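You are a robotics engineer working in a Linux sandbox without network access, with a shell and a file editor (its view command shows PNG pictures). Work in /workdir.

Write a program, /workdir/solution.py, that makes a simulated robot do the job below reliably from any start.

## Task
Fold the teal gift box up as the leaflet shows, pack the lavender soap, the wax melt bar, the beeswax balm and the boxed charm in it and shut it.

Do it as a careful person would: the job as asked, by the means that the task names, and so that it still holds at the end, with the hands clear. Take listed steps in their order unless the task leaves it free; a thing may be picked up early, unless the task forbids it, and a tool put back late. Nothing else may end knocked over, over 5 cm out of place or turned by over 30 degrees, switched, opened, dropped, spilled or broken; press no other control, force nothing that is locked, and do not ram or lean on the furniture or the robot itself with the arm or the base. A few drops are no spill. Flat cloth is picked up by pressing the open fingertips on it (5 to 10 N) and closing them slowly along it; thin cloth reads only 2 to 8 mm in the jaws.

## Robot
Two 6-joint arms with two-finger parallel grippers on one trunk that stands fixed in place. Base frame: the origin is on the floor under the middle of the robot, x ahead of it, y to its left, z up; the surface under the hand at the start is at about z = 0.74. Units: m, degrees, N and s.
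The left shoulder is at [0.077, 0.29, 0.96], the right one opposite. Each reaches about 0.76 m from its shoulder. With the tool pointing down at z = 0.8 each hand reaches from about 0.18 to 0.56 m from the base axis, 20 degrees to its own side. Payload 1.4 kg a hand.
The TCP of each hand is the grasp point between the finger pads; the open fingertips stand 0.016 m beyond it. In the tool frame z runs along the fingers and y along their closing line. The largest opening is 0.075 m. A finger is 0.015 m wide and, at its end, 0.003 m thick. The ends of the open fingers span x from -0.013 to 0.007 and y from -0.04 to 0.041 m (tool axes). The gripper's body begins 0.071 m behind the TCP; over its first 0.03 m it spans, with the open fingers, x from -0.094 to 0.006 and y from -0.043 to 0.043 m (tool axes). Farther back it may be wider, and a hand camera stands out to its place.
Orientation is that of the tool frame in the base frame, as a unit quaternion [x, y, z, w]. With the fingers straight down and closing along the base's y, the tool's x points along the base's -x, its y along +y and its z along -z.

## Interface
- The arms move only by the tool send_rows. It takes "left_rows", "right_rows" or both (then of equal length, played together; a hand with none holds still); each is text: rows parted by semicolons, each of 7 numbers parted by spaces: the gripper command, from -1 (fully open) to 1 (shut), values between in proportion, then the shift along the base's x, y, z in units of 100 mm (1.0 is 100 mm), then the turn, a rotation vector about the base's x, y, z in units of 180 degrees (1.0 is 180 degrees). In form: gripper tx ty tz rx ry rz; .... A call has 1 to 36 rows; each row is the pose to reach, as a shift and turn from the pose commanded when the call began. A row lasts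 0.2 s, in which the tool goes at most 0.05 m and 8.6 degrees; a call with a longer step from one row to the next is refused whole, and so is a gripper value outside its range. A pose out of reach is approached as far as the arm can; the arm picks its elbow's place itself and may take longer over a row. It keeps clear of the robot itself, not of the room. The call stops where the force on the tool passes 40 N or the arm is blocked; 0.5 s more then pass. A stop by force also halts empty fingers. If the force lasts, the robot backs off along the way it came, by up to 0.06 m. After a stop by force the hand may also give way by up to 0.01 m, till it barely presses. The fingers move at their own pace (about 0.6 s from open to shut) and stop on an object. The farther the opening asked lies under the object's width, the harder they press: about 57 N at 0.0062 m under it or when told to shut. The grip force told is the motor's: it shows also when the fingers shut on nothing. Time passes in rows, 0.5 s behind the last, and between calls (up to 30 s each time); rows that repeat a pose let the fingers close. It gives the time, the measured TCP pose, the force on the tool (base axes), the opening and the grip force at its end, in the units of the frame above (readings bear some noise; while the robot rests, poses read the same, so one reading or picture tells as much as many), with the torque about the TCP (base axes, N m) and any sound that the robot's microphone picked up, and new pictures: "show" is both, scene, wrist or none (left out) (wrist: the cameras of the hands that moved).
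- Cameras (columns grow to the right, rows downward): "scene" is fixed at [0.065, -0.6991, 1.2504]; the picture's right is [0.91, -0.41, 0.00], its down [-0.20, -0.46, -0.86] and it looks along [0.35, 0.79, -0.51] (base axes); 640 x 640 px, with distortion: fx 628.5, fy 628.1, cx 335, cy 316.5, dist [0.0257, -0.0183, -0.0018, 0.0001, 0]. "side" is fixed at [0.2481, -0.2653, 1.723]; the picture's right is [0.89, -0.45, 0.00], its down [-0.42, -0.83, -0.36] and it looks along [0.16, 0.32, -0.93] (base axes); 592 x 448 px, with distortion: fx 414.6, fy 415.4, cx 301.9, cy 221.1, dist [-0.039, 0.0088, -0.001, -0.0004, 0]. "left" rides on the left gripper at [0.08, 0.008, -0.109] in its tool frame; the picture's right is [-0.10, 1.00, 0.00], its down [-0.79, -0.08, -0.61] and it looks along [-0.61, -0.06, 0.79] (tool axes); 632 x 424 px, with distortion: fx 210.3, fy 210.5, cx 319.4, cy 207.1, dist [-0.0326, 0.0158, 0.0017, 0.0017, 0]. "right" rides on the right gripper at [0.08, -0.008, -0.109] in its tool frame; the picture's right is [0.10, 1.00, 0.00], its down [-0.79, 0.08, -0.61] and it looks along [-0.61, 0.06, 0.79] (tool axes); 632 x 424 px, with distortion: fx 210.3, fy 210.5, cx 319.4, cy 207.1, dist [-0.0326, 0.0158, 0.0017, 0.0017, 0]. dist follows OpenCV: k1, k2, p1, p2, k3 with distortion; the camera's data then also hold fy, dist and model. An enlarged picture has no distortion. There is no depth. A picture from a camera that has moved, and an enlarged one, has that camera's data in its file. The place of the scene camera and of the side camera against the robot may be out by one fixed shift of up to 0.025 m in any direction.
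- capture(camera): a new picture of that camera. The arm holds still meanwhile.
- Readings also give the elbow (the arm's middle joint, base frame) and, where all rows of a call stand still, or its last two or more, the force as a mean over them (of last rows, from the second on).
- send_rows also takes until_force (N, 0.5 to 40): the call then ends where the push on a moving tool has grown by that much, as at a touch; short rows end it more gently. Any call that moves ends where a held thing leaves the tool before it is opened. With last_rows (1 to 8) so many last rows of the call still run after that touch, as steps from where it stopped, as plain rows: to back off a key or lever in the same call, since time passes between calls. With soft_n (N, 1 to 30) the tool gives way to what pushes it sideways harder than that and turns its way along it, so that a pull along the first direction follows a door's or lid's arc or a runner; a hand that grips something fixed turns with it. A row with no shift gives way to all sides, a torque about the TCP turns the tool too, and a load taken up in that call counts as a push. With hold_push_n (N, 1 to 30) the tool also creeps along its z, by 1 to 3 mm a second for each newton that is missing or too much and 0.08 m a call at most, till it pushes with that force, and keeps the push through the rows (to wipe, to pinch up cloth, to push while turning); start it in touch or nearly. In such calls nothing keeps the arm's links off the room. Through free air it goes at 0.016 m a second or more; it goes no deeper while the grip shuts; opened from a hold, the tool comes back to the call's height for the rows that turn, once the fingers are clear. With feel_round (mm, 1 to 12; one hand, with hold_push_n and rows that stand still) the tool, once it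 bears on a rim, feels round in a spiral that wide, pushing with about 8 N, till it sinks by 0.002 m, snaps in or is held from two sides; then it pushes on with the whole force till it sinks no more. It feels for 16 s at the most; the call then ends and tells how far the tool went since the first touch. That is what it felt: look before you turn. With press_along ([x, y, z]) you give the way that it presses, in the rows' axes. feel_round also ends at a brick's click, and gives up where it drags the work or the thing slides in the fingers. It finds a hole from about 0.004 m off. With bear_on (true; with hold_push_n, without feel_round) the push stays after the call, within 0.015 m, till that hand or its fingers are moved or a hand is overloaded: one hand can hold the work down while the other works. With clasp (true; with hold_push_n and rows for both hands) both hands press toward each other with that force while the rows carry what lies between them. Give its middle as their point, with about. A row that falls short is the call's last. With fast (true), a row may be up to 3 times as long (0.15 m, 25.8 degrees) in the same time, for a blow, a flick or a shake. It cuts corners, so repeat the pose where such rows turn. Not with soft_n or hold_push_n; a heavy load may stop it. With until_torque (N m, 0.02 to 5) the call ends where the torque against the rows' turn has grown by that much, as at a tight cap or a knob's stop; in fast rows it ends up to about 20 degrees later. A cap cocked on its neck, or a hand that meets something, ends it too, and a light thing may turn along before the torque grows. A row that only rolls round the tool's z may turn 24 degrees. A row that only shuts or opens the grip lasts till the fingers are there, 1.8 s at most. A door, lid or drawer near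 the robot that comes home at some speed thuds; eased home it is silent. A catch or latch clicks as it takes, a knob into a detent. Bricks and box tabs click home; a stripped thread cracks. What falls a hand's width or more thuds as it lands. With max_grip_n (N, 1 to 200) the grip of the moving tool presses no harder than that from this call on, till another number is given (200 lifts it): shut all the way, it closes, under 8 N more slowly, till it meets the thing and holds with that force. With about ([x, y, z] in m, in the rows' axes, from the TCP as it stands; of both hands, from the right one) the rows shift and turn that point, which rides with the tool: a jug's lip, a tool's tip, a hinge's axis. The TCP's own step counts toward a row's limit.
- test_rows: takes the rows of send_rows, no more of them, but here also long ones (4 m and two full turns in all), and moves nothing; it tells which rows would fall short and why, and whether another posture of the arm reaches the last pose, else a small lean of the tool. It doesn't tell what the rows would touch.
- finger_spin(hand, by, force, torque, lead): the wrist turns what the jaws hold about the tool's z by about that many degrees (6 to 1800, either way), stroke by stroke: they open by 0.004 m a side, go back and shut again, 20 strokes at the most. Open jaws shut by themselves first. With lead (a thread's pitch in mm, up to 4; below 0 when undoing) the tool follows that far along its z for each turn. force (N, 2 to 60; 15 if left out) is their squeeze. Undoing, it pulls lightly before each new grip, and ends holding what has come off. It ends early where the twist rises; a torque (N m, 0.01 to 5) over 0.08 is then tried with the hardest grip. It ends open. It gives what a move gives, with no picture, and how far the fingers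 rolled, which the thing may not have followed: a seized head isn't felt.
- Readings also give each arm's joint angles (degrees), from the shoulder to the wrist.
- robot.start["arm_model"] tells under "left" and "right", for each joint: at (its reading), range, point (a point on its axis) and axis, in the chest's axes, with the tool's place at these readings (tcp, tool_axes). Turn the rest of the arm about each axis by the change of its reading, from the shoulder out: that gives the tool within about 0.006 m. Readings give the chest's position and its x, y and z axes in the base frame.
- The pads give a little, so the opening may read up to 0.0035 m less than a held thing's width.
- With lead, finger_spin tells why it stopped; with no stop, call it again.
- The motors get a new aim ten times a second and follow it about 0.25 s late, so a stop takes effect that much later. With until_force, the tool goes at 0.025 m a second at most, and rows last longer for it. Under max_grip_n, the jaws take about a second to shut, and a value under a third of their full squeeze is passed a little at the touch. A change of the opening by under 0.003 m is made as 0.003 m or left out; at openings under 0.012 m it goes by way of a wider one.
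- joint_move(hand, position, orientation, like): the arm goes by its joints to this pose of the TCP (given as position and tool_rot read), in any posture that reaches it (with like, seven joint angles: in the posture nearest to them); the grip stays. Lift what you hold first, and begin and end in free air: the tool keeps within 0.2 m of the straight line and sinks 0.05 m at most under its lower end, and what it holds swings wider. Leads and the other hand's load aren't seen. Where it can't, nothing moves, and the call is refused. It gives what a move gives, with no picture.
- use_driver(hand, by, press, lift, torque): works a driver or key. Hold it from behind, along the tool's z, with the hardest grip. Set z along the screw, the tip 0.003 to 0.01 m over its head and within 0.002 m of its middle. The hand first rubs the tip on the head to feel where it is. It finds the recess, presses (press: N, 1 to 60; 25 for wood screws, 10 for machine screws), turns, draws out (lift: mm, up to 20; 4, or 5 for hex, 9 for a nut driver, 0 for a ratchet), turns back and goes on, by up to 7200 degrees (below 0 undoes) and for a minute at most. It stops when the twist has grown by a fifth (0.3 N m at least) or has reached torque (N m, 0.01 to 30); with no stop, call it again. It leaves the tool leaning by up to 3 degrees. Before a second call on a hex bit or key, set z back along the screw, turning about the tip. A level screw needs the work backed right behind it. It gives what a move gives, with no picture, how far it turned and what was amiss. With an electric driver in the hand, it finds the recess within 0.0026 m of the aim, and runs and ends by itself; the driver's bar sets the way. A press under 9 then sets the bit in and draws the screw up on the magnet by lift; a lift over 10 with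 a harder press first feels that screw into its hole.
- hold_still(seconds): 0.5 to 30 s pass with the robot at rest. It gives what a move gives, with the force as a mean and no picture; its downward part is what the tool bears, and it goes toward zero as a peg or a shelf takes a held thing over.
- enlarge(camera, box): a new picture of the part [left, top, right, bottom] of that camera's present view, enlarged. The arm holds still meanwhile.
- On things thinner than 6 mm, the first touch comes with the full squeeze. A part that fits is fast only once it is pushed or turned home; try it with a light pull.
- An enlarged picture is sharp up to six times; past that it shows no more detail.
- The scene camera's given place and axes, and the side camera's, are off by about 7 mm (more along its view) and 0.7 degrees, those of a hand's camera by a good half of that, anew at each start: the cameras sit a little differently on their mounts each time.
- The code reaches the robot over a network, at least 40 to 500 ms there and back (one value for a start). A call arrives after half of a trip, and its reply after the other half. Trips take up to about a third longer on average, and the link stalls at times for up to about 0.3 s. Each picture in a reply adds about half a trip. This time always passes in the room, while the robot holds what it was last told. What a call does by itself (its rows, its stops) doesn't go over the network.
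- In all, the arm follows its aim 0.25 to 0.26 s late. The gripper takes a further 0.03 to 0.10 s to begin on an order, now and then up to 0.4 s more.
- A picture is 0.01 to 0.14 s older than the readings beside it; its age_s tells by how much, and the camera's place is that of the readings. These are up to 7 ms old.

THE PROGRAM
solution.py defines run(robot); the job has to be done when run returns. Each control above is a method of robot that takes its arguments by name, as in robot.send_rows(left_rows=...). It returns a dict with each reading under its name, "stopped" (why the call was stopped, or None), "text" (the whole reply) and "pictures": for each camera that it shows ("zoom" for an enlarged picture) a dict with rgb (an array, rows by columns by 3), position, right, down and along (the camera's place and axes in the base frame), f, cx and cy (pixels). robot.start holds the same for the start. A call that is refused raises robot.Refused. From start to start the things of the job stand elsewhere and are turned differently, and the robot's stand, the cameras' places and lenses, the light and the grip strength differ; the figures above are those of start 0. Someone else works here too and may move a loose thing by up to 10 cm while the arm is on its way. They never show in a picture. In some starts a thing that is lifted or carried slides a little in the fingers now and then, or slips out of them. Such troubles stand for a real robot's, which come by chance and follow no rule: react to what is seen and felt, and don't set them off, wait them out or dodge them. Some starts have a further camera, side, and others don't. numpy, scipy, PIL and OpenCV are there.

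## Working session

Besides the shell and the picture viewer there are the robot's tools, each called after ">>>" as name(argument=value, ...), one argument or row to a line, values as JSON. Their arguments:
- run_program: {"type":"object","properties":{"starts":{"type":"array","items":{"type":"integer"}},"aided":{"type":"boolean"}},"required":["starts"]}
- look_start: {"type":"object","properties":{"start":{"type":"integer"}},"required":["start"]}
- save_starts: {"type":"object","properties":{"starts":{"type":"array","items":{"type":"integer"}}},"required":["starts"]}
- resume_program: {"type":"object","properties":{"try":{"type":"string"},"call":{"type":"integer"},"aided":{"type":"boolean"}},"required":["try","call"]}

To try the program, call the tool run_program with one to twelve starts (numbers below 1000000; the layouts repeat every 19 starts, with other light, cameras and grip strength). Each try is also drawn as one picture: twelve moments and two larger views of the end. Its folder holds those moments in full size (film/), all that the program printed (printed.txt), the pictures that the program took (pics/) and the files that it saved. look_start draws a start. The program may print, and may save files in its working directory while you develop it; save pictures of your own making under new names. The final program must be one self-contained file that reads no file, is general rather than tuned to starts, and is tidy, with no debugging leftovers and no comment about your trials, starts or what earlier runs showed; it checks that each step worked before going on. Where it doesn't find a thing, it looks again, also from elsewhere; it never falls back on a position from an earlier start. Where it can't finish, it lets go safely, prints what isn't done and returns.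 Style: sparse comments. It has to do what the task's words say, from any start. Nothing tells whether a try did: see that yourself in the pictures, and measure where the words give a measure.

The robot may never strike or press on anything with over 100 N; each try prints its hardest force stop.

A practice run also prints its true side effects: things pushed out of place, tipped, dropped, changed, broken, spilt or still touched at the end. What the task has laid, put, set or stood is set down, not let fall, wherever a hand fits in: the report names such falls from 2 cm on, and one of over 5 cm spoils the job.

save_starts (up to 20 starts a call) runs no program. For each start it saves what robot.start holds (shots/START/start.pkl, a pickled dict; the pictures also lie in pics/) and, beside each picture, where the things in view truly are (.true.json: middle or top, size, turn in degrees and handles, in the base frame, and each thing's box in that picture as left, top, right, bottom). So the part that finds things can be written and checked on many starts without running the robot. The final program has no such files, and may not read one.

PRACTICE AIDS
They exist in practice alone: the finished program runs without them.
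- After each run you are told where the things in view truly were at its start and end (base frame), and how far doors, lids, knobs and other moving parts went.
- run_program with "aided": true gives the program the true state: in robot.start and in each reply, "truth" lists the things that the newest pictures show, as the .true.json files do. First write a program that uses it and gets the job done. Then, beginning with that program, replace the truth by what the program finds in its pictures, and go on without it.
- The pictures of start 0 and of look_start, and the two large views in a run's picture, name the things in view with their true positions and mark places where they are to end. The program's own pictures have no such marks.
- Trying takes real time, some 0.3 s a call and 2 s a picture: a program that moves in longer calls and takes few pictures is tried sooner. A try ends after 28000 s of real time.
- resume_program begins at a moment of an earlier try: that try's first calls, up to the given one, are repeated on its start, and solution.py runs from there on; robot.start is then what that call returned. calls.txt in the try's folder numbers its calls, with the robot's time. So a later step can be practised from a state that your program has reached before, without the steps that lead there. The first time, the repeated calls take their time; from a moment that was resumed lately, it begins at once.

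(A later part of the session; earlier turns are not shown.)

```bash
cd /workdir/dev; cat p4_box.py p5_rig.py
```

```text
X, Y, Z = np.eye(3)


def mirrored(outline):
    return [(x, -y) for x, y in outline[::-1]]


def whole(half):
    return half + mirrored(half)


def blank_panels():
    """Name: parent, a point on the crease, outward direction, outline, holes; in mm, x toward the lid."""
    slot = [(-72.7, 32), (-72.7, 69), (-68, 69), (-68, 32)]
    panels = {
        'base': (None, (0, 0), X, whole([(76.5, 91.5), (-76.5, 91.5)]), slot, mirrored(slot)),
        'front wall': ('base', (-76.5, 0), -X, whole([(-76.5, 93.5), (-123, 93.5)])),
        'wall top': ('front wall', (-121.6, 0), -X, whole([(-121.6, 89.5), (-128.5, 89.5)])),
        'inner wall': ('wall top', (-128.5, 0), -X,
                       whole([(-128.5, 89), (-173, 86.7), (-173, 68), (-176, 66.5), (-176, 34.5), (-173, 33)])),
        'back wall': ('base', (76.5, 0), X, whole([(123.5, 92.5), (76.5, 92.5)])),
        'lid': ('back wall', (121.5, 0), X, whole([(268, 88.3), (121.5, 88.3)])),
        'lid flap': ('lid', (264.5, 0), X, whole([(305, 71), (264.5, 83.5)]))}
    paired = {
        'side': ('base', (0, 91.5), Y, [(74.5, 91.5), (74.5, 137.3), (-74.5, 137.3), (-74.5, 91.5)]),
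        'front ear': ('side', (-73.2, 91.5), -X,
                      [(-73.2, 95.5), (-73.2, 135.5), (-112.5, 135.5), (-133, 125.5), (-133, 95.5)]),
        'back ear': ('side', (73.2, 91.5), X, [(127, 95.5), (127, 125.5), (107, 135.5), (73.2, 135.5), (73.2, 95.5)]),
        'lid wing': ('lid', (195, 87), Y, [(260.5, 87), (247, 125), (171, 125), (155.5, 117), (143, 108.5),
                                           (135.5, 101), (131, 94), (130, 87)])}
    for side, sign in SIGN.items():
        for name, (parent, (x, y), out, outline) in paired.items():
            panels[f'{side} {name}'] = (f'{side} side' if parent == 'side' else parent, (x, y * sign),
                                        out * [1, sign, 1], outline if sign > 0 else mirrored(outline))
    return panels


class Panel:
    def __init__(self, parent, crease, out, *contours):
        self.parent, self.out, self.axis = parent, out, np.cross(out, Z)
        self.crease = np.r_[MM * np.array(crease), CARD / 2]
        self.contours = [np.c_[MM * np.array(contour), np.full(len(contour), CARD / 2)] for contour in contours]
        outline = self.contours[0]
        self.length = ((outline - self.crease) @ out).max()
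        self.rim = np.vstack([np.linspace(a, b, 2 + int(np.linalg.norm(b - a) / 0.012))[1:]
                              for a, b in zip(outline, np.roll(outline, -1, 0))])
        self.stencil = np.zeros((640, 1280), np.uint8)
        cv2.fillPoly(self.stencil, [np.int32(np.round(2 * np.array(contour) + [640, 320])) for contour in contours], 1)

    def covers(self, points):
        cells = np.clip(np.round(points[:, :2] * 2000 + [640, 320]), 0, [1279, 639]).astype(int)
        return self.stencil[cells[:, 1], cells[:, 0]] > 0


PANELS = {name: Panel(*spec) for name, spec in blank_panels().items()}
LOCKED = {'front wall': 89.5, 'wall top': 80, 'inner wall': 99} \
    | {f'{side} {name}': 90 for side in SIDES for name in ('side', 'front ear')}


class Box:
    def __init__(self, pose, angles=None):
        self.pose = pose
        self.angles = dict.fromkeys(PANELS, 0.0) | (angles or {})

    def bent(self, angles):
        return Box(self.pose, self.angles | angles)

    def locked(self):
        return self.angles['front wall'] > 75 and self.angles['wall top'] + self.angles['inner wall'] > 150

    def frames(self):
        frames = {None: self.pose}
        for name, panel in PANELS.items():
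            frames[name] = frames[panel.parent] @ about(panel.crease, turn(panel.axis * np.radians(self.angles[name])))
        return frames

    def balls(self, without=()):
        frames = self.frames()
        points = np.vstack([carry(frames[name], panel.rim) for name, panel in PANELS.items() if name not in without])
        return np.c_[points, np.full(len(points), CARD / 2)]

    def at(self, x, y, z=0):
        return carry(self.pose, MM * np.array([x, y, z]))

    def way(self, direction):
        return self.pose[:3, :3] @ direction

OPEN = 0.075
Aim = namedtuple('Aim', 'pose opening force')


class Trouble(Exception):
    pass


def other(hand):
    return SIDES[hand == 'left']


def heading(v):
    return np.degrees(np.arctan2(v[1], v[0]))


def attitude(yaw, lean=(0, 0, 0)):
    """Fingers down with their wide edge toward yaw; then the hand leans over by the vector lean (degrees)."""
    return turn(np.radians(np.cross(Z, lean))) @ rz(yaw) @ DOWN


def fingertip(R, opening, finger):
    """The lowest point of a rounded fingertip, in tool axes."""
    down = unit([-R[2, 0], 0, max(-R[2, 2], 0.2)])
    return np.array([0.0005 + 0.003 * np.clip(down[0] / 0.14, -1, 1), finger * (opening / 2 + 0.0005), 0.0135]) \
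        + 0.0025 * down


def tip_at(point, R, opening=0.0, finger=0, force=(0, 0, 0)):
    return Aim(frame(point - R @ fingertip(R, opening, finger), R), opening, np.array(force, float))


def tip_of(aim, finger=0):
    return carry(aim.pose, fingertip(aim.pose[:3, :3], aim.opening, finger))


def tool_at(pose, opening=OPEN, force=(0, 0, 0)):
    return Aim(pose, opening, np.array(force, float))


class Rig:
    """Moves the two arms, with feed-forward for their friction and for the push that is asked for."""

    def __init__(self, robot):
        self.robot = robot
        self.arms = {hand: Arm(hand, robot.start) for hand in SIDES}
        self.box = None
        self.things = {}
        self.seated = set()
        self.clicks = 0
        # With some whim, a stroke that keeps failing gives way to another good one.
        self.whim, self.chance = 0, np.random.default_rng(0)

    def call(self, name, **arguments):
        try:
            reply = getattr(self.robot, name)(**arguments)
        except self.robot.Refused as refusal:
            raise Trouble(refusal) from None
        self.clicks += str(reply.get('heard', '')).count('click')
        if 'left_position' in reply:
            for arm in self.arms.values():
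                arm.read(reply)
        self.note_call(name, reply)
        if reply['stopped']:
            for arm in self.arms.values():
                arm.slacken()
            raise Trouble(reply['stopped'])
        return reply

    def send(self, steps, **options):
        """Plays, for each hand, a list of (joint order, opening)."""
        rows = {hand: [] for hand in steps}
        last = {hand: self.arms[hand].order for hand in steps}
        for step in zip(*steps.values()):
            gaps = [gap(self.arms[hand].fk(last[hand]), self.arms[hand].fk(q)) for hand, (q, _) in zip(steps, step)]
            parts = 1 + int(max(max(np.linalg.norm(d[:3]) / 0.045, np.linalg.norm(d[3:]) / 0.14) for d in gaps))
            for hand, (q, opening) in zip(steps, step):
                rows[hand] += [(between, opening) for between in np.linspace(last[hand], q, parts + 1)[1:]]
                last[hand] = q
        for first in range(0, len(next(iter(rows.values()))), 36):
            texts = {hand + '_rows': self.arms[hand].rows(rows[hand][first:first + 36]) for hand in rows}
            reply = self.call('send_rows', **texts, **options)
            for hand in rows:
                self.arms[hand].adrift |= f'{hand} hand out of reach' in reply['text']
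            if any(self.arms[hand].adrift for hand in rows):
                raise Trouble('a hand fell short')

    def resync(self, hand):
        """Rows are relative, so after one that fell short the command is set afresh."""
        arm = self.arms[hand]
        like = np.insert(np.degrees(arm.order), 2, 0.0)
        arm.adrift = False
        self.call('joint_move', hand=hand, position=arm.sent[:3, 3].tolist(),
                  orientation=Rotation.from_matrix(arm.sent[:3, :3]).as_quat().tolist(), like=like.tolist())

    def move(self, paths, step=0.03, hold=0):
        """Takes each hand in straight lines through its aims."""
        last = {hand: self.arms[hand].aim() for hand in paths}
        fine = {hand: [] for hand in paths}
        for aims in zip(*paths.values()):
            gaps = [gap(last[hand].pose, aim.pose) for hand, aim in zip(paths, aims)]
            parts = max(max(np.linalg.norm(d[:3]) / step, np.linalg.norm(d[3:]) / 0.1,
                            np.linalg.norm(aim.force - last[hand].force) / 3 - 0.99, 0.1)
                        for hand, d, aim in zip(paths, gaps, aims))
            for hand, d, aim in zip(paths, gaps, aims):
                a, last[hand] = last[hand], aim
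                fine[hand] += [Aim(nudged(a.pose, d * s), a.opening + s * (aim.opening - a.opening),
                                   a.force + s * (aim.force - a.force))
                               for s in np.linspace(0, 1, 1 + int(np.ceil(parts)))[1:]]
        joints = {hand: self.joints(hand, fine[hand], self.arms[hand].goal) for hand in paths}
        if None in joints.values():
            raise Trouble('a hand cannot reach there')
        steps = {hand: [self.arms[hand].head_for(q, aim.opening, aim.force) for q, aim in zip(joints[hand], fine[hand])]
                 for hand in paths}
        self.send({hand: rows + rows[-1:] * hold for hand, rows in steps.items()})

    def settle(self, hand, tries=2):
        """Trims away what friction leaves between the goal and the readings."""
        arm = self.arms[hand]
        for _ in range(tries):
            error = gap(arm.fk(arm.q), arm.fk(arm.goal))
            if np.linalg.norm(error[:3]) < 0.0008 and np.linalg.norm(error[3:]) < 0.02:
                return
            way = np.clip((arm.goal - arm.q) / np.radians(0.12), -1, 1)
            over = np.clip((arm.order - arm.q) * way, 0.8 * arm.FRICTION, 1.8 * arm.FRICTION)
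            order = np.where(np.abs(way) < 1, arm.order + (arm.goal - arm.q) / 2, arm.goal + way * over)
            arm.drag = np.clip((order - arm.goal) / arm.FRICTION, -1, 1)
            self.send({hand: [(order, arm.width)] * 3})

    def grip(self, hand, opening, squeeze=None):
        arm = self.arms[hand]
        arm.width = opening
        self.send({hand: [(arm.order, opening)]}, **({'max_grip_n': squeeze} if squeeze else {}))

    def rise(self, hand, height, along_fingers=False):
        """Eases off where the hand is, then lifts it."""
        arm = self.arms[hand]
        here = arm.pose()
        way = -here[:3, 2] if along_fingers else Z
        for back in (0, 0.5, 1):
            above = frame(height * (way + back * unit((arm.points[0] - here[:3, 3]) * [1, 1, 0]))) @ here
            if self.joints(hand, [tool_at(above)], arm.q):
                break
        self.move({hand: [tool_at(pose, arm.width) for pose in (here, above)]}, hold=2)

    def tip(self, hand, finger=0):
        return tip_of(tool_at(self.arms[hand].pose(), self.arms[hand].opening), finger)

    def obstacles(self, box=None, without=None):
        box = box or self.box
        things = [[*pose[:2, 3], TABLE - 0.005, 0.035] for name, pose in self.things.items() if name != without]
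        return np.vstack([np.reshape(things, (-1, 4))] + ([box.balls()] if box else []))

    def room(self, hand, q, opening, obstacles):
        balls, as_read = (body(self.arms[hand], q, opening, k) for k in (False, True))
        return min(off_trunk(balls), off_trunk(as_read), off_table(balls), apart(balls, obstacles))

    def joints(self, hand, aims, q=None):
        """Joint readings along these aims, or None if one is out of reach."""
        arm, found = self.arms[hand], []
        for aim in aims:
            q = arm.solve(aim.pose, arm.seed(aim.pose) if q is None else q)
            if q is None:
                return None
            found.append(q)
        return found

    def travel(self, hand, aim, hold=0):
        """Goes to the aim through free air, round the box and the other arm."""
        arm, partner = self.arms[hand], self.arms[other(hand)]
        arm.local = np.zeros(6)
        ends = self.joints(hand, [aim])
        if ends is None:
            raise Trouble(f'the {hand} hand cannot reach there')
        if arm.adrift:
            self.resync(hand)
        start, end = arm.goal, ends[0]
        obstacles = np.vstack([self.obstacles()] + [body(partner, partner.q, partner.opening),
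                                                    body(partner, partner.order, partner.opening, True)])
        opening = max(arm.opening, aim.opening)
        need = min(0.025, *(self.room(hand, q, opening, obstacles) - 0.002 for q in (start, end)))

        def free(a, b):
            between = np.linspace(a, b, 3 + int(np.abs(b - a).max() / 0.06))[1:-1]
            return all(self.room(hand, q, opening, obstacles) > need for q in between)

        def lifted(q, shift):
            pose = arm.pose(q)
            return arm.solve(frame(pose[:3, 3] + shift, pose[:3, :3]), q)

        out = Y * SIGN[hand]
        shifts = [0.04 * Z, 0.09 * Z, 0.06 * (Z + out), 0.1 * Z + 0.14 * out, 0.14 * Z - 0.05 * X, 0.05 * (Z + X)]
        stops = [q for q in (lifted(q, shift) for q in (start, end) for shift in shifts) if q is not None]
        stops += self.joints(hand, [rest_aim(hand)])
        route = shortest([start, end] + stops, free)
        if route is None:
            raise Trouble(f'the {hand} hand finds no way')
        rows = [arm.head_for(q, aim.opening, np.zeros(3)) for a, b in zip(route, route[1:])
                for q in np.linspace(a, b, 2 + int(np.abs(b - a).max() / 0.13))[1:]]
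        self.send({hand: rows + rows[-1:] * hold})


def post(hand, x, y, z, yaw=0, lean=0, opening=OPEN):
    """A pose, given for the left hand and mirrored for the right; the hand leans back and outward."""
    sign = SIGN[hand]
    return tool_at(frame([x, sign * y, z], attitude(sign * yaw, lean * unit([-1, sign, 0]))), opening)


def rest_aim(hand):
    return post(hand, 0.33, 0.3, 0.93)


def shortest(stops, free):
    """The shortest chain of free joint moves from stops[0] to stops[1]."""
    queue, done = [(0.0, [0])], set()
    while queue:
        cost, chain = heapq.heappop(queue)
        here = chain[-1]
        if here in done or len(chain) > 1 and not free(stops[chain[-2]], stops[here]):
            continue
        if here == 1:
            return [stops[k] for k in chain]
        done.add(here)
        for k in set(range(len(stops))) - done:
            heapq.heappush(queue, (cost + np.abs(stops[k] - stops[here]).max() + 0.05, chain + [k]))
    return None
```

```bash
cd /workdir/dev; cat p6_see.py
```

```text
class View:
    """A picture and the pose of its camera (x right, y down, z along)."""

    def __init__(self, picture, pose, blockers=(), arm=None):
        self.pose, self.arm, self.q = pose, arm, arm and arm.q
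        self.focal = np.array([picture['f'], picture.get('fy', picture['f'])])
        self.centre = np.array([picture['cx'], picture['cy']])
        self.dist = picture.get('dist', np.zeros(5))
        self.rgb = np.float32(picture['rgb'])
        self.blockers = np.reshape(blockers, (-1, 4))
        red, green, _ = cv2.split(self.rgb)
        self.teal = (green - red) / (green + red + 16)
        card, light = cv2.GaussianBlur(self.teal, (0, 0), 1) > 0.16, self.rgb.max(-1) > 70
        self.dark = cv2.dilate(cv2.erode(np.float32(~card & ~light), np.ones((7, 7))), np.ones((13, 13)))
        # 1 for card, -1 for anything else that is light, 0 for the dark of the arms.
        self.verdicts = cv2.GaussianBlur(np.float32(np.where(card, 1, -1.0 * light)), (0, 0), 2)

    def project(self, points):
        local = carry(invert(self.pose), points)
        xy = local[..., :2] / np.maximum(local[..., 2:], 1e-3)
        r2 = np.minimum((xy ** 2).sum(-1, keepdims=True), 6)
        k1, k2, p1, p2 = self.dist[:4]
        return self.centre + self.focal * (xy * (1 + k1 * r2 + k2 * r2 ** 2 + 2 * xy @ [[p2], [p1]]) + r2 * [p2, p1])

    def sample(self, image, pixels, extend=True):
        border = cv2.BORDER_REPLICATE if extend else cv2.BORDER_CONSTANT
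        return cv2.remap(image, np.float32(pixels), None, cv2.INTER_LINEAR, borderMode=border)

    def shows(self, points):
        """Whether these points lie in the picture, with no arm before them."""
        pixels = self.project(points)
        seen = ((pixels > 3) & (pixels < np.array(self.teal.shape[::-1]) - 4)).all(-1)
        seen &= self.sample(self.dark, pixels[None])[0] < 0.5
        rays, balls = points - self.pose[:3, 3], self.blockers[:, :3] - self.pose[:3, 3]
        along = np.clip(unit(rays) @ balls.T, 0, np.linalg.norm(rays, axis=-1, keepdims=True))
        miss = (balls ** 2).sum(1) - 2 * along * (unit(rays) @ balls.T) + along ** 2
        return seen & (miss > self.blockers[:, 3] ** 2).all(-1)


def panel_edges():
    """Points along all outlines: panel number, place, outward direction, and whether the card is cut there."""
    found = []
    for number, panel in enumerate(PANELS.values()):
        for hole, corners in enumerate(panel.contours):
            sense = np.sign(cv2.contourArea(np.float32(corners[:, :2]), True)) * (-1 if hole else 1)
            for a, b in zip(corners, np.roll(corners, -1, 0)):
                out, count = np.cross(unit(b - a), Z) * sense, int(np.linalg.norm(b - a) / 0.0045)
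                found += [[number, *(a + (b - a) * (k + 0.5) / count), *out] for k in range(count)]
    found = np.array(found)
    beyond = found[:, 1:4] + 0.001 * found[:, 4:]
    return found[:, 0].astype(int), found[:, 1:4], found[:, 4:], ~np.any([p.covers(beyond) for p in PANELS.values()], 0)


OWNER, EDGE, OUTWARD, CUT = panel_edges()
NAMES = list(PANELS)


def hinges_of(name):
    return [] if name == 'base' else [name] + hinges_of(PANELS[name].parent)


MOVES = np.array([[hinge in hinges_of(name) for hinge in NAMES] for name in NAMES])


def card_depth(frames, eye, points):
    """How far along each ray, as a share of the way to its point, the nearest card lies."""
    nearest = np.full(len(points), np.inf)
    for name, panel in PANELS.items():
        back = invert(frames[name])
        start, rays = carry(back, eye), (points - eye) @ back[:3, :3].T
        share = (CARD / 2 - start[2]) / (rays[:, 2] + 1e-12)
        hit = (share > 0) & panel.covers(start + share[:, None] * rays)
        nearest[hit] = np.minimum(nearest[hit], share[hit])
    return nearest


Marks = namedtuple('Marks', 'owner point across pixel normal stripe cut')


def expected_marks(view, box):
    """Edges that the view should show: steps from teal to other things, and pale cut edges between teal faces."""
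    frames, eye = box.frames(), view.pose[:3, 3]
    poses = np.array([frames[name] for name in NAMES])[OWNER]
    points = np.einsum('nij,nj->ni', poses[:, :3, :3], EDGE) + poses[:, :3, 3]
    planes = np.array([invert(frames[name])[2] for name in NAMES]) - [0, 0, 0, CARD / 2]
    edge_on = planes[np.abs(planes @ [*eye, 1]) < 0.016]
    keep = np.flatnonzero(view.shows(points) & (np.abs(points @ edge_on[:, :3].T + edge_on[:, 3]) > 0.003).all(1))
    points, faces = points[keep], poses[keep, :3, 2]
    outward = np.einsum('nij,nj->ni', poses[keep, :3, :3], OUTWARD[keep])
    rays = points - eye
    across = unit(np.cross(rays, np.cross(faces, outward)))
    across *= np.sign((across * outward).sum(1, keepdims=True))
    near_face = -CARD / 2 * np.sign((faces * rays).sum(1)) * (faces * across).sum(1)
    pixel = view.project(points)
    normal = (view.project(points + MM * across) - pixel) / MM
    along = unit(view.project(points + MM * np.cross(faces, outward)) - pixel)
    normal -= along * (normal * along).sum(1, keepdims=True)
    scale = np.linalg.norm(normal, axis=1) + 1e-9
    probes = [points + across * offset[:, None] for offset in
              (0 * scale, np.abs(near_face) + 2.5 / scale, np.abs(near_face) + 4.5 / scale, near_face - 2.5 / scale)]
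    here, outside, further, inside = card_depth(frames, eye, np.vstack(probes)).reshape(4, -1)
    hidden = 1 - 0.006 / np.linalg.norm(rays, axis=1)
    width = -2 * near_face * scale
    stripe = np.isfinite(outside)
    good = (np.minimum(here, outside) > hidden) & np.isfinite(inside) \
        & np.where(stripe, CUT[keep] & (width > 1.6), np.isinf(further))
    points += across * np.where(stripe | ~CUT[keep], 0, near_face)[:, None]
    marks = OWNER[keep], points, across / scale[:, None], view.project(points), unit(normal), stripe * width, CUT[keep]
    return Marks(*(field[good] for field in marks))


def responses(view, marks, reach):
    """How well each mark fits at each half-pixel offset along its normal."""
    pad = 8
    offsets = np.arange(-2 * (reach + pad), 2 * (reach + pad) + 1) / 2
    lines = marks.pixel[:, None] + offsets[:, None] * marks.normal[:, None]
    along = marks.normal[:, None, ::-1] * [1, -1]
    teal = np.mean([view.sample(view.teal, lines + k * along) for k in (-1.5, 0, 1.5)], 0)
    teal = np.clip(teal / max(0.08, 0.6 * np.percentile(teal, 80)), 0, 1)
    columns = np.arange(2 * pad, len(offsets) - 2 * pad)
    span = np.minimum(np.round(marks.stripe + 3), 2 * pad).astype(int)[:, None]
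    before, after = (np.take_along_axis(teal, columns + k * span, 1) for k in (-1, 1))
    middle = (teal[:, columns - 1] + teal[:, columns] + teal[:, columns + 1]) / 3
    step = (before + teal[:, columns - 1] - after - teal[:, columns + 1]) / 2
    return offsets[columns], np.where(marks.stripe[:, None] > 0, np.minimum(before, after) - middle, step)


def support(view, marks):
    """For each mark, from 0 to 1, how far the picture bears it out."""
    return np.clip(responses(view, marks, 2)[1].max(1) / 0.5, 0, 1) if len(marks.owner) else np.zeros(0)


def outline_merit(view, box):
    """The teal within the box's silhouette, less all else within it."""
    frames, mask = box.frames(), np.zeros(view.teal.shape, np.uint8)
    for name, panel in PANELS.items():
        rim = carry(frames[name], panel.rim)
        rim = rim[(rim - view.pose[:3, 3]) @ view.pose[:3, 2] > 0.01]
        if len(rim) > 2:
            cv2.fillPoly(mask, [np.int32(8 * np.clip(view.project(rim), -3000, 3000))], 1, shift=3)
    return view.verdicts[mask > 0].sum() / 30


def merit(view, box):
    marks = expected_marks(view, box)
    return outline_merit(view, box) + (support(view, marks) - 0.45)[marks.stripe > 0].sum()


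def likeliest(views, box, folds, measure=merit):
    """The box with the combination of these folds' angles that best explains the views."""
    def score(angles):
        change = sum(abs(angle - box.angles[name]) for name, angle in angles.items())
        return sum(measure(view, box.bent(angles)) for view in views) - 0.05 * change

    return box.bent(max((dict(zip(folds, angles)) for angles in itertools.product(*folds.values())), key=score))


ARM_SPREAD = np.r_[np.radians([0.8, 0.8, 0.8, 3, 3, 3]), 0.004, 0.004, 0.004]
POSTURE_SPREAD = np.radians([0.1, 0.1, 0.12, 0.3, 0.3, 0.3])
PLACE, KEPT, ANGLES, POSTURE = slice(0, 3), slice(0, 21), slice(21, 36), slice(36, 42)
ARM_ERRORS = {'left': slice(3, 12), 'right': slice(12, 21)}


class Fit:
    """One step of a Kalman filter over the box's place and the arms' errors, with the folds' angles fitted alongside."""

    def __init__(self, view, box, covariance, unsure):
        self.view, self.arm, self.prior = copy.copy(view), view.arm, box
        firm = LOCKED if box.locked() else ()
        self.loose = {name: 8 if name in unsure else 4 for name in NAMES
                      if name in unsure or box.angles[name] and name not in firm}
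        spread = np.radians([self.loose.get(name, 0.7) for name in NAMES])
        self.covariance = np.diag(np.r_[np.zeros(KEPT.stop), spread, POSTURE_SPREAD] ** 2)
        self.covariance[KEPT, KEPT] = covariance
        self.state = np.zeros(POSTURE.stop)
        self.update()
        self.improve((32, 24, 16, 10, 6, 4), unsure)
        for name, angles in unsure.items():
            angle = likeliest([self.view], self.box, {name: angles}).angles[name]
            self.prior = self.prior.bent({name: angle})
            self.state[ANGLES.start + NAMES.index(name)] = 0
            self.update()
        self.improve((6, 4, 3, 3))

    def update(self):
        arm, state = self.arm, self.state
        errors = state[ARM_ERRORS[arm.side]]
        tool, self.jacobian = arm.jacobian(self.view.q + arm.offset + errors[:6] + state[POSTURE])
        self.tool = frame(arm.shift + errors[6:]) @ tool
        self.view.pose = self.tool @ arm.mount
        changes = dict(zip(NAMES, np.degrees(state[ANGLES])))
        self.box = Box(nudged(self.prior.pose, np.r_[state[:2], 0, 0, 0, state[2]]),
                       {name: angle + changes[name] * (name in self.loose) for name, angle in self.prior.angles.items()})

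    def slopes(self, marks):
        """Pixels by which each mark moves with each part of the state."""
        frames = self.box.frames()
        creases = np.array([carry(frames[name], panel.crease) for name, panel in PANELS.items()])
        axes = np.array([frames[name][:3, :3] @ panel.axis for name, panel in PANELS.items()])
        pull = marks.across / (marks.across ** 2).sum(1, keepdims=True)
        joints = -np.c_[pull, np.cross(marks.point - self.tool[:3, 3], pull)] @ self.jacobian
        J = np.zeros((len(pull), POSTURE.stop))
        J[:, PLACE] = np.c_[pull[:, :2], np.cross(marks.point - self.box.pose[:3, 3], pull)[:, 2]]
        J[:, ANGLES] = MOVES[marks.owner] * (np.cross(marks.point[:, None] - creases, pull[:, None]) * axes).sum(2)
        J[:, ARM_ERRORS[self.arm.side]] = np.c_[joints, -pull]
        J[:, POSTURE] = joints
        return J

    def improve(self, reaches, ignored=()):
        heeded = ~MOVES[:, [name in ignored for name in NAMES]].any(1)
        precision = self.precision = np.linalg.inv(self.covariance)
        for reach in reaches:
            marks = expected_marks(self.view, self.box)
            if not len(marks.owner):
                return
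            offsets, fits = responses(self.view, marks, reach)
            peak = (fits * np.exp(-(offsets / reach) ** 2)).argmax(1)
            near = np.maximum(fits - 0.15, 0) ** 2 * (np.abs(offsets - offsets[peak, None]) <= 1.5) + 1e-9
            miss = near @ offsets / near.sum(1)
            weight = (fits[np.arange(len(peak)), peak] > 0.3) * np.where(marks.cut, 1, 0.25) / (0.5 + reach / 3) ** 2
            weight *= heeded[marks.owner]
            J, step = self.slopes(marks), np.zeros(POSTURE.stop)
            for _ in range(5):
                w = weight / (1 + ((miss - J @ step) / (reach / 4)) ** 2)
                self.precision = J.T @ (J * w[:, None]) + precision
                step = np.linalg.solve(self.precision, J.T @ (w * miss) - precision @ self.state)
            self.state += step
            self.update()

    def trusted(self):
        found = support(self.view, expected_marks(self.view, self.box))
        return found.sum() > 30 and found.mean() > 0.68


def locate(views, box, span, swing):
    """Searches for the place at which the box's outline best matches the teal in the views."""
    frames, back = box.frames(), invert(box.pose)
    poses = np.array([frames[name] for name in NAMES])[OWNER[::4]]
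    inner, outer = (np.einsum('nij,nj->ni', poses[:, :3, :3], EDGE[::4] + k * OUTWARD[::4]) + poses[:, :3, 3]
                    for k in (-0.01, 0.014))
    probes = []
    for view in views:
        beyond = outer[np.isinf(card_depth(frames, view.pose[:3, 3], outer))]
        votes = np.r_[np.full(len(inner), len(beyond) / len(inner)), -np.ones(len(beyond))]
        probes.append((view, carry(back, np.vstack([inner, beyond])), votes))
    pose = box.pose
    for reach, step, sweep, angle_step in ((span, 0.016, swing, 8), (0.016, 0.004, 8, 2)):
        steps = np.arange(-reach, reach + MM, step)
        shifts = np.array([(x, y, 0) for x in steps for y in steps])
        found = []
        for angle in np.arange(-sweep, sweep + 1, angle_step):
            turned = frame(pose[:3, 3], rz(angle) @ pose[:3, :3])
            scores = sum(view.sample(view.verdicts, view.project(carry(turned, points) + shifts[:, None]), False) @ votes
                         for view, points, votes in probes)
            found.append((scores.max(), frame(shifts[scores.argmax()]) @ turned))
        pose = max(found, key=lambda entry: entry[0])[1]
    return Box(pose, box.angles)


def apex(view, point):
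    """The pixel of the dark fingertip that is expected at this point."""
    pixel, r = view.project(point), int(view.focal[0] * 0.11)
    corner, up = np.maximum(pixel.astype(int) - r, 0), unit(view.project(point + MM * X) - pixel)
    rgb = cv2.GaussianBlur(view.rgb, (0, 0), 0.8)[corner[1]:int(pixel[1] + 1.5 * r), corner[0]:int(pixel[0] + r)]
    patch = rgb.max(-1) + np.maximum(rgb[..., 1] - rgb[..., 0], 0)
    dark, light = np.percentile(patch[-r // 3:], 5), np.percentile(patch[:r // 3], 20)
    _, labels, stats, _ = cv2.connectedComponentsWithStats(np.uint8(patch < dark + 0.45 * (light - dark)))
    if light < dark + 25 or len(stats) < 2:
        raise Trouble('the fingertips are not seen')
    spots = np.argwhere(labels == 1 + stats[1:, 4].argmax())[:, ::-1] + corner
    heights = spots @ up
    top = spots[heights > heights.max() - view.focal[0] * 0.004].mean(0)
    return top + up * (heights.max() + 0.3 - top @ up)


def trimmed_mount(view, opening):
    """The pose of a hand's camera, in tool axes, that explains where the fingertips appear."""
    tips = np.array([[0.0055, finger * (opening / 2 + 0.003), 0.016] for finger in (-1, 1)])
    seen = np.array([apex(view, tip) for tip in tips])
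    fit = least_squares(lambda shift: (view.project(tips - MM * shift) - seen).ravel(), np.zeros(3))
    if np.linalg.norm(fit.x) > 28 or np.abs(fit.fun).max() > view.focal[0] * 0.012:
        raise Trouble('the fingertips are not where they should be')
    return frame(MM * fit.x) @ view.pose


class Watcher(Rig):
    """A rig that follows the box with its hand cameras."""

    def __init__(self, robot):
        super().__init__(robot)
        self.covariance = np.diag(np.r_[0.03, 0.03, 0.15, ARM_SPREAD, ARM_SPREAD] ** 2)
        # The shift makes up for what the joint offsets do to the fingertips in the middle of the table.
        for hand, arm in self.arms.items():
            mixing, part = np.eye(9), ARM_ERRORS[hand]
            middle = self.joints(hand, [tool_at(frame([0.38, 0.1 * SIGN[hand], 0.8], DOWN))])[0]
            mixing[6:, :6] = -arm.jacobian(middle)[1][:3]
            self.covariance[part, part] = mixing @ self.covariance[part, part] @ mixing.T

    def view(self, hand):
        picture, arm = self.call('capture', camera=hand)['pictures'][hand], self.arms[hand]
        arm.read_camera(picture)
        pose = arm.pose() @ arm.mount
        balls = np.vstack([body(each, each.q, each.opening) for each in self.arms.values()])
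        return View(picture, pose, balls[np.linalg.norm(balls[:, :3] - pose[:3, 3], axis=1) > balls[:, 3] + 0.03], arm)

    def disturb(self, distance):
        self.covariance[PLACE, PLACE] += np.diag([distance, distance, 6 * distance]) ** 2

    def fit_afresh(self, view, box, unsure):
        covariance = self.covariance.copy()
        covariance[PLACE, PLACE] += np.diag([0.03, 0.03, 0.15]) ** 2
        return Fit(view, box, covariance, unsure)

    def look(self, view, unsure=None):
        """Updates the box from this view, if it shows it; unsure gives the angles to be tried for some folds."""
        fit = Fit(view, self.box, self.covariance, unsure or {})
        if not fit.trusted():
            fit = self.fit_afresh(view, locate([view], self.box, 0.12, 32), unsure or {})
        return self.accept(fit) if fit.trusted() else None

    def find_box(self):
        views, angles = [self.view(hand) for hand in SIDES], self.box and self.box.angles
        guesses = [locate(views, Box(frame([0.42, 0, TABLE], rz(yaw)), angles), 0.2, 48) for yaw in range(0, 360, 90)]
        pairs = [[self.fit_afresh(view, guess, {}) for view in views] for guess in guesses]
        fits = [fit for fit in max(pairs, key=lambda pair: sum(merit(fit.view, fit.box) for fit in pair)) if fit.trusted()]
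        if not fits:
            raise Trouble('the box is not seen')
        self.accept(max(fits, key=lambda fit: merit(fit.view, fit.box)))

    def accept(self, fit):
        self.box, self.covariance = fit.box, np.linalg.inv(fit.precision)[KEPT, KEPT]
        for hand, arm in self.arms.items():
            errors = fit.state[ARM_ERRORS[hand]]
            arm.offset, arm.shift = arm.offset + errors[:6], arm.shift + errors[6:]
        fit.arm.local = fit.state[POSTURE]
        return fit

    def trim_cameras(self):
        """Finds each camera's place on its hand from the fingertips, seen against changing ground."""
        pictures = {hand: [] for hand in SIDES}
        for shift in (0.02, 0.02, -0.04):
            self.move({hand: [tool_at(frame(shift * (X + SIGN[hand] * Y)) @ arm.aim().pose)]
                       for hand, arm in self.arms.items()}, hold=2)
            for hand in SIDES:
                pictures[hand].append(self.call('enlarge', camera=hand, box=[225, 145, 415, 272])['pictures']['zoom'])
        for hand, arm in self.arms.items():
            brightest = pictures[hand][0] | {'rgb': np.max([picture['rgb'] for picture in pictures[hand]], 0)}
            arm.mount = trimmed_mount(View(brightest, arm.told_mount), arm.opening)
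```

```bash
cd /workdir/dev; sed -n 1,330p p7_fold.py
```

```text
Plan = namedtuple('Plan', 'score hand stroke balls ordered', defaults=(None, None, None, None))
# A crease keeps this share of its fold. A side that is folded nearly flat leaves its ears splayed outward.
SET, SPLAYED = 0.56, -42


def level(v):
    return unit(v * [1, 1, 0])


def ramp(x, xs, ys):
    return float(np.interp(x, xs, ys))


def rated(rig, hand, stroke, obstacles):
    """Scores a stroke by its nearness to joint limits and obstacles; 1 is comfortable."""
    arm, aims = rig.arms[hand], stroke.keys()
    joints = rig.joints(hand, aims)
    if joints is None:
        return Plan(-9)
    # The robot keeps its commands, not just its arms, clear of itself; a push is commanded well past the touch.
    orders = [arm.pushing(q, aim.force) for q, aim in zip(joints, aims)]
    balls = np.array([body(arm, q, aim.opening) for q, aim in zip(joints, aims)])
    ordered = np.array([body(arm, q, aim.opening, True) for q, aim in zip(orders, aims)])
    solid = np.vstack(balls[:, :-2 * len(FINGER)])
    room = min(off_trunk(np.vstack(balls)), off_trunk(np.vstack(ordered)), off_table(solid), apart(solid, obstacles))
    room = min([room] + [apart(balls[k], obstacles) + 0.006 for k in getattr(stroke, 'UNTOUCHED', ())])
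    score = min(1, min(map(arm.margin, joints)) / 12, 0.3 + min(map(arm.margin, orders)) / 8, 0.4 + room / 0.025)
    score -= stroke.cost
    return Plan(score - rig.whim * rig.chance.random() * max(score - 0.3, 0), hand, stroke, balls, ordered)


def best(plans, what):
    plan = max(plans, key=lambda plan: plan.score, default=Plan(-9))
    if plan.score < -0.3:
        raise Trouble(f'no hand can {what}')
    return plan


class Pin:
    """Shut fingers that hold the card down."""

    def __init__(self, spot, R, weight, cost):
        self.spot, self.R, self.weight, self.cost = spot, R, weight, cost

    def aim(self, height, weight=0.0):
        return tip_at(self.spot + Z * height, self.R, force=-weight * Z)

    def keys(self):
        return [self.aim(0.06), self.aim(0, self.weight)]


def plan_pin(rig, work, spots, weight):
    hand, plans = other(work.hand), []
    standing = rig.obstacles()
    standing = standing[standing[:, 2] + standing[:, 3] > TABLE + 0.01]
    for rank, spot in enumerate(spots):
        reach = (spot - rig.arms[hand].points[0]) * [1, 1, 0]
        away, force = level(spot - work.balls[1, -1, :3]), bearable(rig.arms[hand], spot, weight)
        for yaw, lean, pitch in itertools.product((0, -45, 45, -90, 90), (10, 20, 30), (-10, 0, 10, 20)):
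            R = attitude(heading(reach) + yaw, lean * away - pitch * unit(reach))
            pin = Pin(spot, R, force, 0.05 * rank + abs(yaw) / 1000 + (1 + R[2, 2]) * 1.5)
            plan = rated(rig, hand, pin, standing)
            if plan.score > -0.3:
                ordered = apart(plan.ordered[1], np.vstack(work.ordered))
                room = min(ordered / 0.025, apart(plan.balls[1], np.vstack(work.balls)) / 0.03,
                           0.5 + apart(np.vstack(plan.balls), standing) / 0.015)
                plans.append(plan._replace(score=min(plan.score, room - pin.cost)))
    return best(plans, 'hold the card down')


def make_way(rig, plan):
    hand = other(plan.hand)
    arm = rig.arms[hand]
    for aside in (rest_aim(hand), post(hand, 0.28, 0.52, 0.94, 45)):
        if apart(body(arm, arm.q, arm.opening), np.vstack([*plan.balls, *plan.ordered])) < 0.04:
            rig.travel(hand, aside)


def go_over(rig, hand, aim):
    """Takes a hand to a place to look from."""
    balls = [body(rig.arms[hand], q, aim.opening) for q in rig.joints(hand, [aim]) or ()]
    make_way(rig, Plan(0, hand, None, balls, balls))
    rig.travel(hand, aim, hold=2)


def recheck(rig, hand, unsure=None, needed=True, slack=0.005):
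    """Looks at the box, which must still be about where the plans have it, and tells how it has moved."""
    before = rig.box.pose
    rig.disturb(slack)
    if not rig.look(rig.view(hand), unsure) and needed:
        raise Trouble('the box is not seen where it should be')
    moved = gap(before, rig.box.pose)
    if np.linalg.norm(moved[:3]) + 0.1 * abs(moved[5]) > 7 * slack:
        raise Trouble('the box has moved')
    return rig.box.pose @ invert(before)


def press(rig, plan):
    pin = plan.stroke
    make_way(rig, plan)
    rig.travel(plan.hand, pin.aim(0.06), hold=2)
    pin.spot = carry(recheck(rig, plan.hand, needed=False), pin.spot)
    rig.move({plan.hand: [pin.aim(0.008)]})
    rig.move({plan.hand: [pin.aim(0), pin.aim(0, pin.weight)]}, step=0.008)


def let_up(rig, plan):
    rig.move({plan.hand: [plan.stroke.aim(0), plan.stroke.aim(0.06)]}, step=0.02)


class Fold:
    """A stroke across a crease that lies on the table; finger is the one on the outside."""
    ALONG = 0, -0.02, 0.02

    def __init__(self, box, name, top, along, finger, pitch):
        panel = PANELS[name]
        self.recipe = name, top, along, finger, pitch
        self.out, self.axis = box.way(panel.out), box.way(panel.axis)
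        self.crease = carry(box.pose, panel.crease) + along * self.axis
        self.length, self.start = panel.length, box.angles[name]
        self.top, self.finger, self.pitch = top, finger, pitch
        self.cost = abs(along) * 3 + abs(pitch - 8) / 300

    def attitude(self, lean):
        z = -turn(self.axis * np.radians(-lean)) @ Z
        y = self.finger * np.cross(self.axis, z)
        return np.stack([np.cross(y, z), y, z], 1) @ ry(-self.pitch)

    def radial(self, angle):
        return turn(self.axis * np.radians(angle)) @ self.out

    def way(self, angle):
        return self.radial(angle + 90)


def plan_fold(rig, kind, name, top, hands=SIDES):
    obstacles = rig.obstacles()
    return best([rated(rig, hand, kind(rig.box, name, top, along, finger, pitch), obstacles)
                 for hand in hands for finger in (-1, 1) for along in kind.ALONG
                 for pitch in (-5, 8, 15, 22, 29, 35)], 'fold the ' + name)


def plan_pinned(rig, kind, name, top, spots):
    """The best pair of a stroke by one hand and a pin by the other."""
    pairs = []
    for hand in SIDES:
        with suppress(Trouble):
            work = plan_fold(rig, kind, name, top, [hand])
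            pairs.append((work, plan_pin(rig, work, [rig.box.at(*spot, 3) for spot in spots], 22)))
    if not pairs:
        raise Trouble(f'the hands cannot fold the {name}')
    return max(pairs, key=lambda pair: pair[0].score + pair[1].score)


def bearable(arm, spot, weight):
    """The push, up to this weight, that the arm's shoulder can give at that spot."""
    return min(weight, 10 / np.linalg.norm((spot - arm.points[0])[:2]))


class Pry(Fold):
    """The inner finger pins the card, the outer one grips the cut edge, and the hand rolls the panel off the table."""
    INSIDE = 0.013

    def aim(self, roll, slack=0.01, up=0.0, weight=0.0, inward=0.0):
        point = self.crease - self.INSIDE * self.out + (CARD / 2 + up) * Z
        return tip_at(point, self.attitude(2.7 - roll), self.length + self.INSIDE + slack, -self.finger,
                      -weight * Z - inward * self.out)

    def rolled(self, roll, weight):
        inward = 3 + weight * ramp(roll, [0, 20], [0.22, 0.26])
        return self.aim(roll, -0.003, 0, weight, inward)._replace(opening=0.0)

    def keys(self):
        return [self.aim(0, up=0.05), self.aim(0, weight=25), self.rolled(self.top, 25), self.aim(self.top / 2, up=0.05)]


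def lift_edge(rig, hand, pry):
    arm, first = rig.arms[hand], max(0.0, 0.75 * pry.start - 2)
    weight = bearable(arm, pry.crease, 28)
    rig.move({hand: [pry.aim(first, up=0.008)]})
    rig.settle(hand)
    rig.move({hand: [pry.aim(first), pry.aim(first, weight=weight), pry.aim(first, 0.003, weight=weight)]}, step=0.005)
    rig.grip(hand, 0.0, weight / 2)
    rig.move({hand: [pry.rolled(first, weight)]})
    rig.grip(hand, 0.0, 0.8 * weight)
    for rolls in np.array_split(np.arange(first + 2, pry.top + 1, 2), 2):
        rig.move({hand: [pry.rolled(roll, weight) for roll in rolls]})
        rig.say('  rolled', arm.opening, arm.force)
        if arm.opening < pry.length - 0.008:
            break
    else:
        rig.call('hold_still', seconds=2)
        rig.move({hand: [pry.rolled(pry.top / 2, weight)]})
    arm.width = max(arm.opening, pry.length) + 0.012
    rig.rise(hand, 0.05)


class Flip(Fold):
    """The outer finger hooks under a lifted edge and turns the panel over its crease."""
    OPENING = 0.03
    DEPTH = 0.008

    @property
    def radius(self):
        return self.length - self.DEPTH

    def place(self, out, up, force=(0, 0, 0), lean=15):
        point = self.crease + self.out * out + Z * (up - CARD / 2)
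        return tip_at(point, self.attitude(lean), self.OPENING, self.finger, force)

    def aim(self, angle, force=0.0, back=0.0):
        lean = ramp(angle, [25, 60], [18, 30])
        point = self.length * self.radial(angle) - self.DEPTH * self.radial(max(angle, 90 - lean))
        push = self.way(angle) - ramp(angle, [10, 30, 60], [1.2, 0.7, 0.15]) * self.radial(angle)
        push *= force * ramp(angle, [15, 30, 50, 75], [1, 1.35, 1.35, 1])
        return self.place(point @ self.out + back, max(point[2] + CARD / 2, 0.001), push, lean)

    def keys(self):
        return [self.place(self.length + 0.01, 0.06), self.aim(10, back=0.012), self.aim(40, 7), self.aim(90, 6),
                self.aim(self.top, 8), self.place(0.035, 0.07, lean=30)]


def sweep(rig, hand, stroke, start, force, most):
    """Leads a fold on in short steps, pushing harder where the fingertip trails."""
    goal = angle = start
    for _ in range(14):
        last, goal = goal, min(max(angle + 22, goal), stroke.top)
        rig.move({hand: [stroke.aim(a, force) for a in np.linspace(last, goal, 4)[1:]]}, step=0.02)
        trail, way = tip_of(stroke.aim(goal), stroke.finger) - rig.tip(hand, stroke.finger), stroke.way(goal)
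        lag = trail @ way
        rig.say('  sweep', round(goal), round(force, 1), np.round([lag, trail @ np.cross(way, stroke.axis)], 4) * 1000)
        if np.linalg.norm(trail - max(lag, 0) * way) > 0.022:
            raise Trouble('the finger has slipped off the card')
        angle = goal - np.degrees(lag / stroke.radius)
        if goal == stroke.top and lag < 0.0015:
            break
        force = float(np.clip(force + 0.7 * lag / rig.arms[hand].give(way), 0, most))


def turn_over(rig, hand, flip, seconds):
    """Hooks the finger under the lifted edge, overfolds the panel and lets it spring back."""
    angle = flip.start
    rig.move({hand: [flip.aim(angle, back=0.012)]}, step=0.015)
    rig.move({hand: [flip.aim(angle), flip.aim(angle + 2, 3)]}, step=0.008)
    sweep(rig, hand, flip, angle + 2, 5, 12)
    rig.call('hold_still', seconds=seconds)
    rig.move({hand: [flip.aim(flip.top - 20, 2)] + [flip.aim(a) for a in np.arange(flip.top - 40, 55, -20)]
              + [flip.place(0.035, 0.045, lean=30), flip.place(0.035, 0.07, lean=30)]}, step=0.02, hold=2)


def astride(frames, name, place, finger, lean):
    """The tool pose with a standing panel between the fingertips, leaning in the panel's plane."""
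    y = finger * frames[name][:3, 2]
    z = turn(np.radians(np.cross(Z, lean))) @ -Z
    z = unit(z - y * (z @ y))
    return frame(carry(frames[name], place) - 0.016 * z, np.stack([np.cross(y, z), y, z], 1))


def toward_shoulder(rig, hand, point):
    return level(rig.arms[hand].points[0] - point)


class Roll(Fold):
    """The inner finger leads the front up, over the ears and down inside, while the outer one backs the wall."""
    ALONG = 0,
    SPAN = 0.046

    def place(self, inward, up, lean, opening=0.0, force=(0, 0, 0)):
        point = self.crease - inward * self.out + (up - CARD / 2) * Z
        return tip_at(point, self.attitude(lean), opening, -self.finger, force)

    def lead(self, angle):
        """Leads the inner wall, which bends before the rest as it rises, to this angle from the table."""
        wall = ramp(angle, [0, 15, 100, 115], [0, 3, 85, 89])
        point = 0.047 * self.radial(wall) + ramp(angle, [10, 70], [0.039, 0.034]) * self.radial(angle)
        push = ramp(angle, [95, 130], [3, 7]) * self.way(angle + ramp(angle, [110, 150], [0, 15]))
        return self.place(-point @ self.out, point[2] + 0.001, ramp(angle, [55, 115], [40, 22]),
                          ramp(angle, [70, 150], [0, self.SPAN]), push)

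    def plunge(self, up, weight):
        return self.place(0.035, up, ramp(up, [0.015, 0.04], [0, 18]), self.SPAN,
                          weight * (0.3 * self.out - Z))

    def clamp(self, opening, up=0.008, lean=0, weight=0):
        return tip_at(self.crease - 0.0035 * self.out + up * Z, self.attitude(lean), opening, force=-weight * Z)

    def keys(self):
        return [self.place(-0.11, 0.06, 20), self.place(-0.11, 0.007, 40), *map(self.lead, (10, 60, 110, 150, 180)),
                self.plunge(0.04, 10), self.clamp(0, lean=-15, weight=6), self.clamp(0.03, 0.07)]


def roll_over(rig, hand, roll):
    """Leads the front up, over the ears and down, until the fingers are astride the double wall."""
    rig.move({hand: [roll.place(-0.11, 0.007, 40), roll.place(-0.092, 0.007, 40)]}, step=0.008)
    rig.move({hand: [roll.lead(angle) for angle in range(10, 181, 10)]}, step=0.008)
    for weight in (5, 10, 16):
        rig.move({hand: [roll.plunge(0.04, weight + 3), roll.plunge(0.025, weight)]}, step=0.005)
        rig.say('plunge', weight, carry(invert(rig.box.pose), rig.tip(hand, -roll.finger)) * 1000)
        if rig.tip(hand, -roll.finger)[2] < TABLE + 0.028:
            rig.move({hand: [roll.plunge(0.014, 1), roll.clamp(0.02)]}, step=0.005)
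            return
    raise Trouble('the inner wall does not go down')


def click_home(rig, hand, roll):
    """Squeezes the double wall and rolls the hand inward, which draws the tabs down into their slots."""
    for squeeze, lean in ((45, -12), (55, -14), (55, -17), (55, -20)):
        rig.grip(hand, 0.0, squeeze)
        rig.say('squeezed', rig.arms[hand].opening)
        rig.move({hand: [roll.clamp(0, lean=lean * share, weight=6) for share in (0.25, 0.5, 0.75, 1)]}, hold=3)
        rig.say('  leaned', rig.arms[hand].opening, [arm.force for arm in rig.arms.values()])
        rig.move({hand: [roll.clamp(0.025)]})
        if rig.clicks >= 2:
            break
    rig.move({hand: [roll.clamp(0.03, 0.07)]}, hold=2)


class Tuck:
    """Shut fingertips swing an ear inward round its upright crease, pushing low down at first."""
    UNTOUCHED = 1,

    def __init__(self, box, name, top, skew, pitch):
        panel = PANELS[name]
        self.recipe = name, top, skew, pitch
        self.flat, self.out = box.way(panel.out), box.way(PANELS[panel.parent].out)
        self.axis = np.cross(self.out, self.flat)
        self.crease = carry(box.pose, panel.crease * [1, 1, 0]) + 0.001 * self.out
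        self.top, self.finger, self.radius = top, 0, 0.036
        self.start = box.angles[name] - 32 if box.angles[name] > 5 else SPLAYED - 26
```

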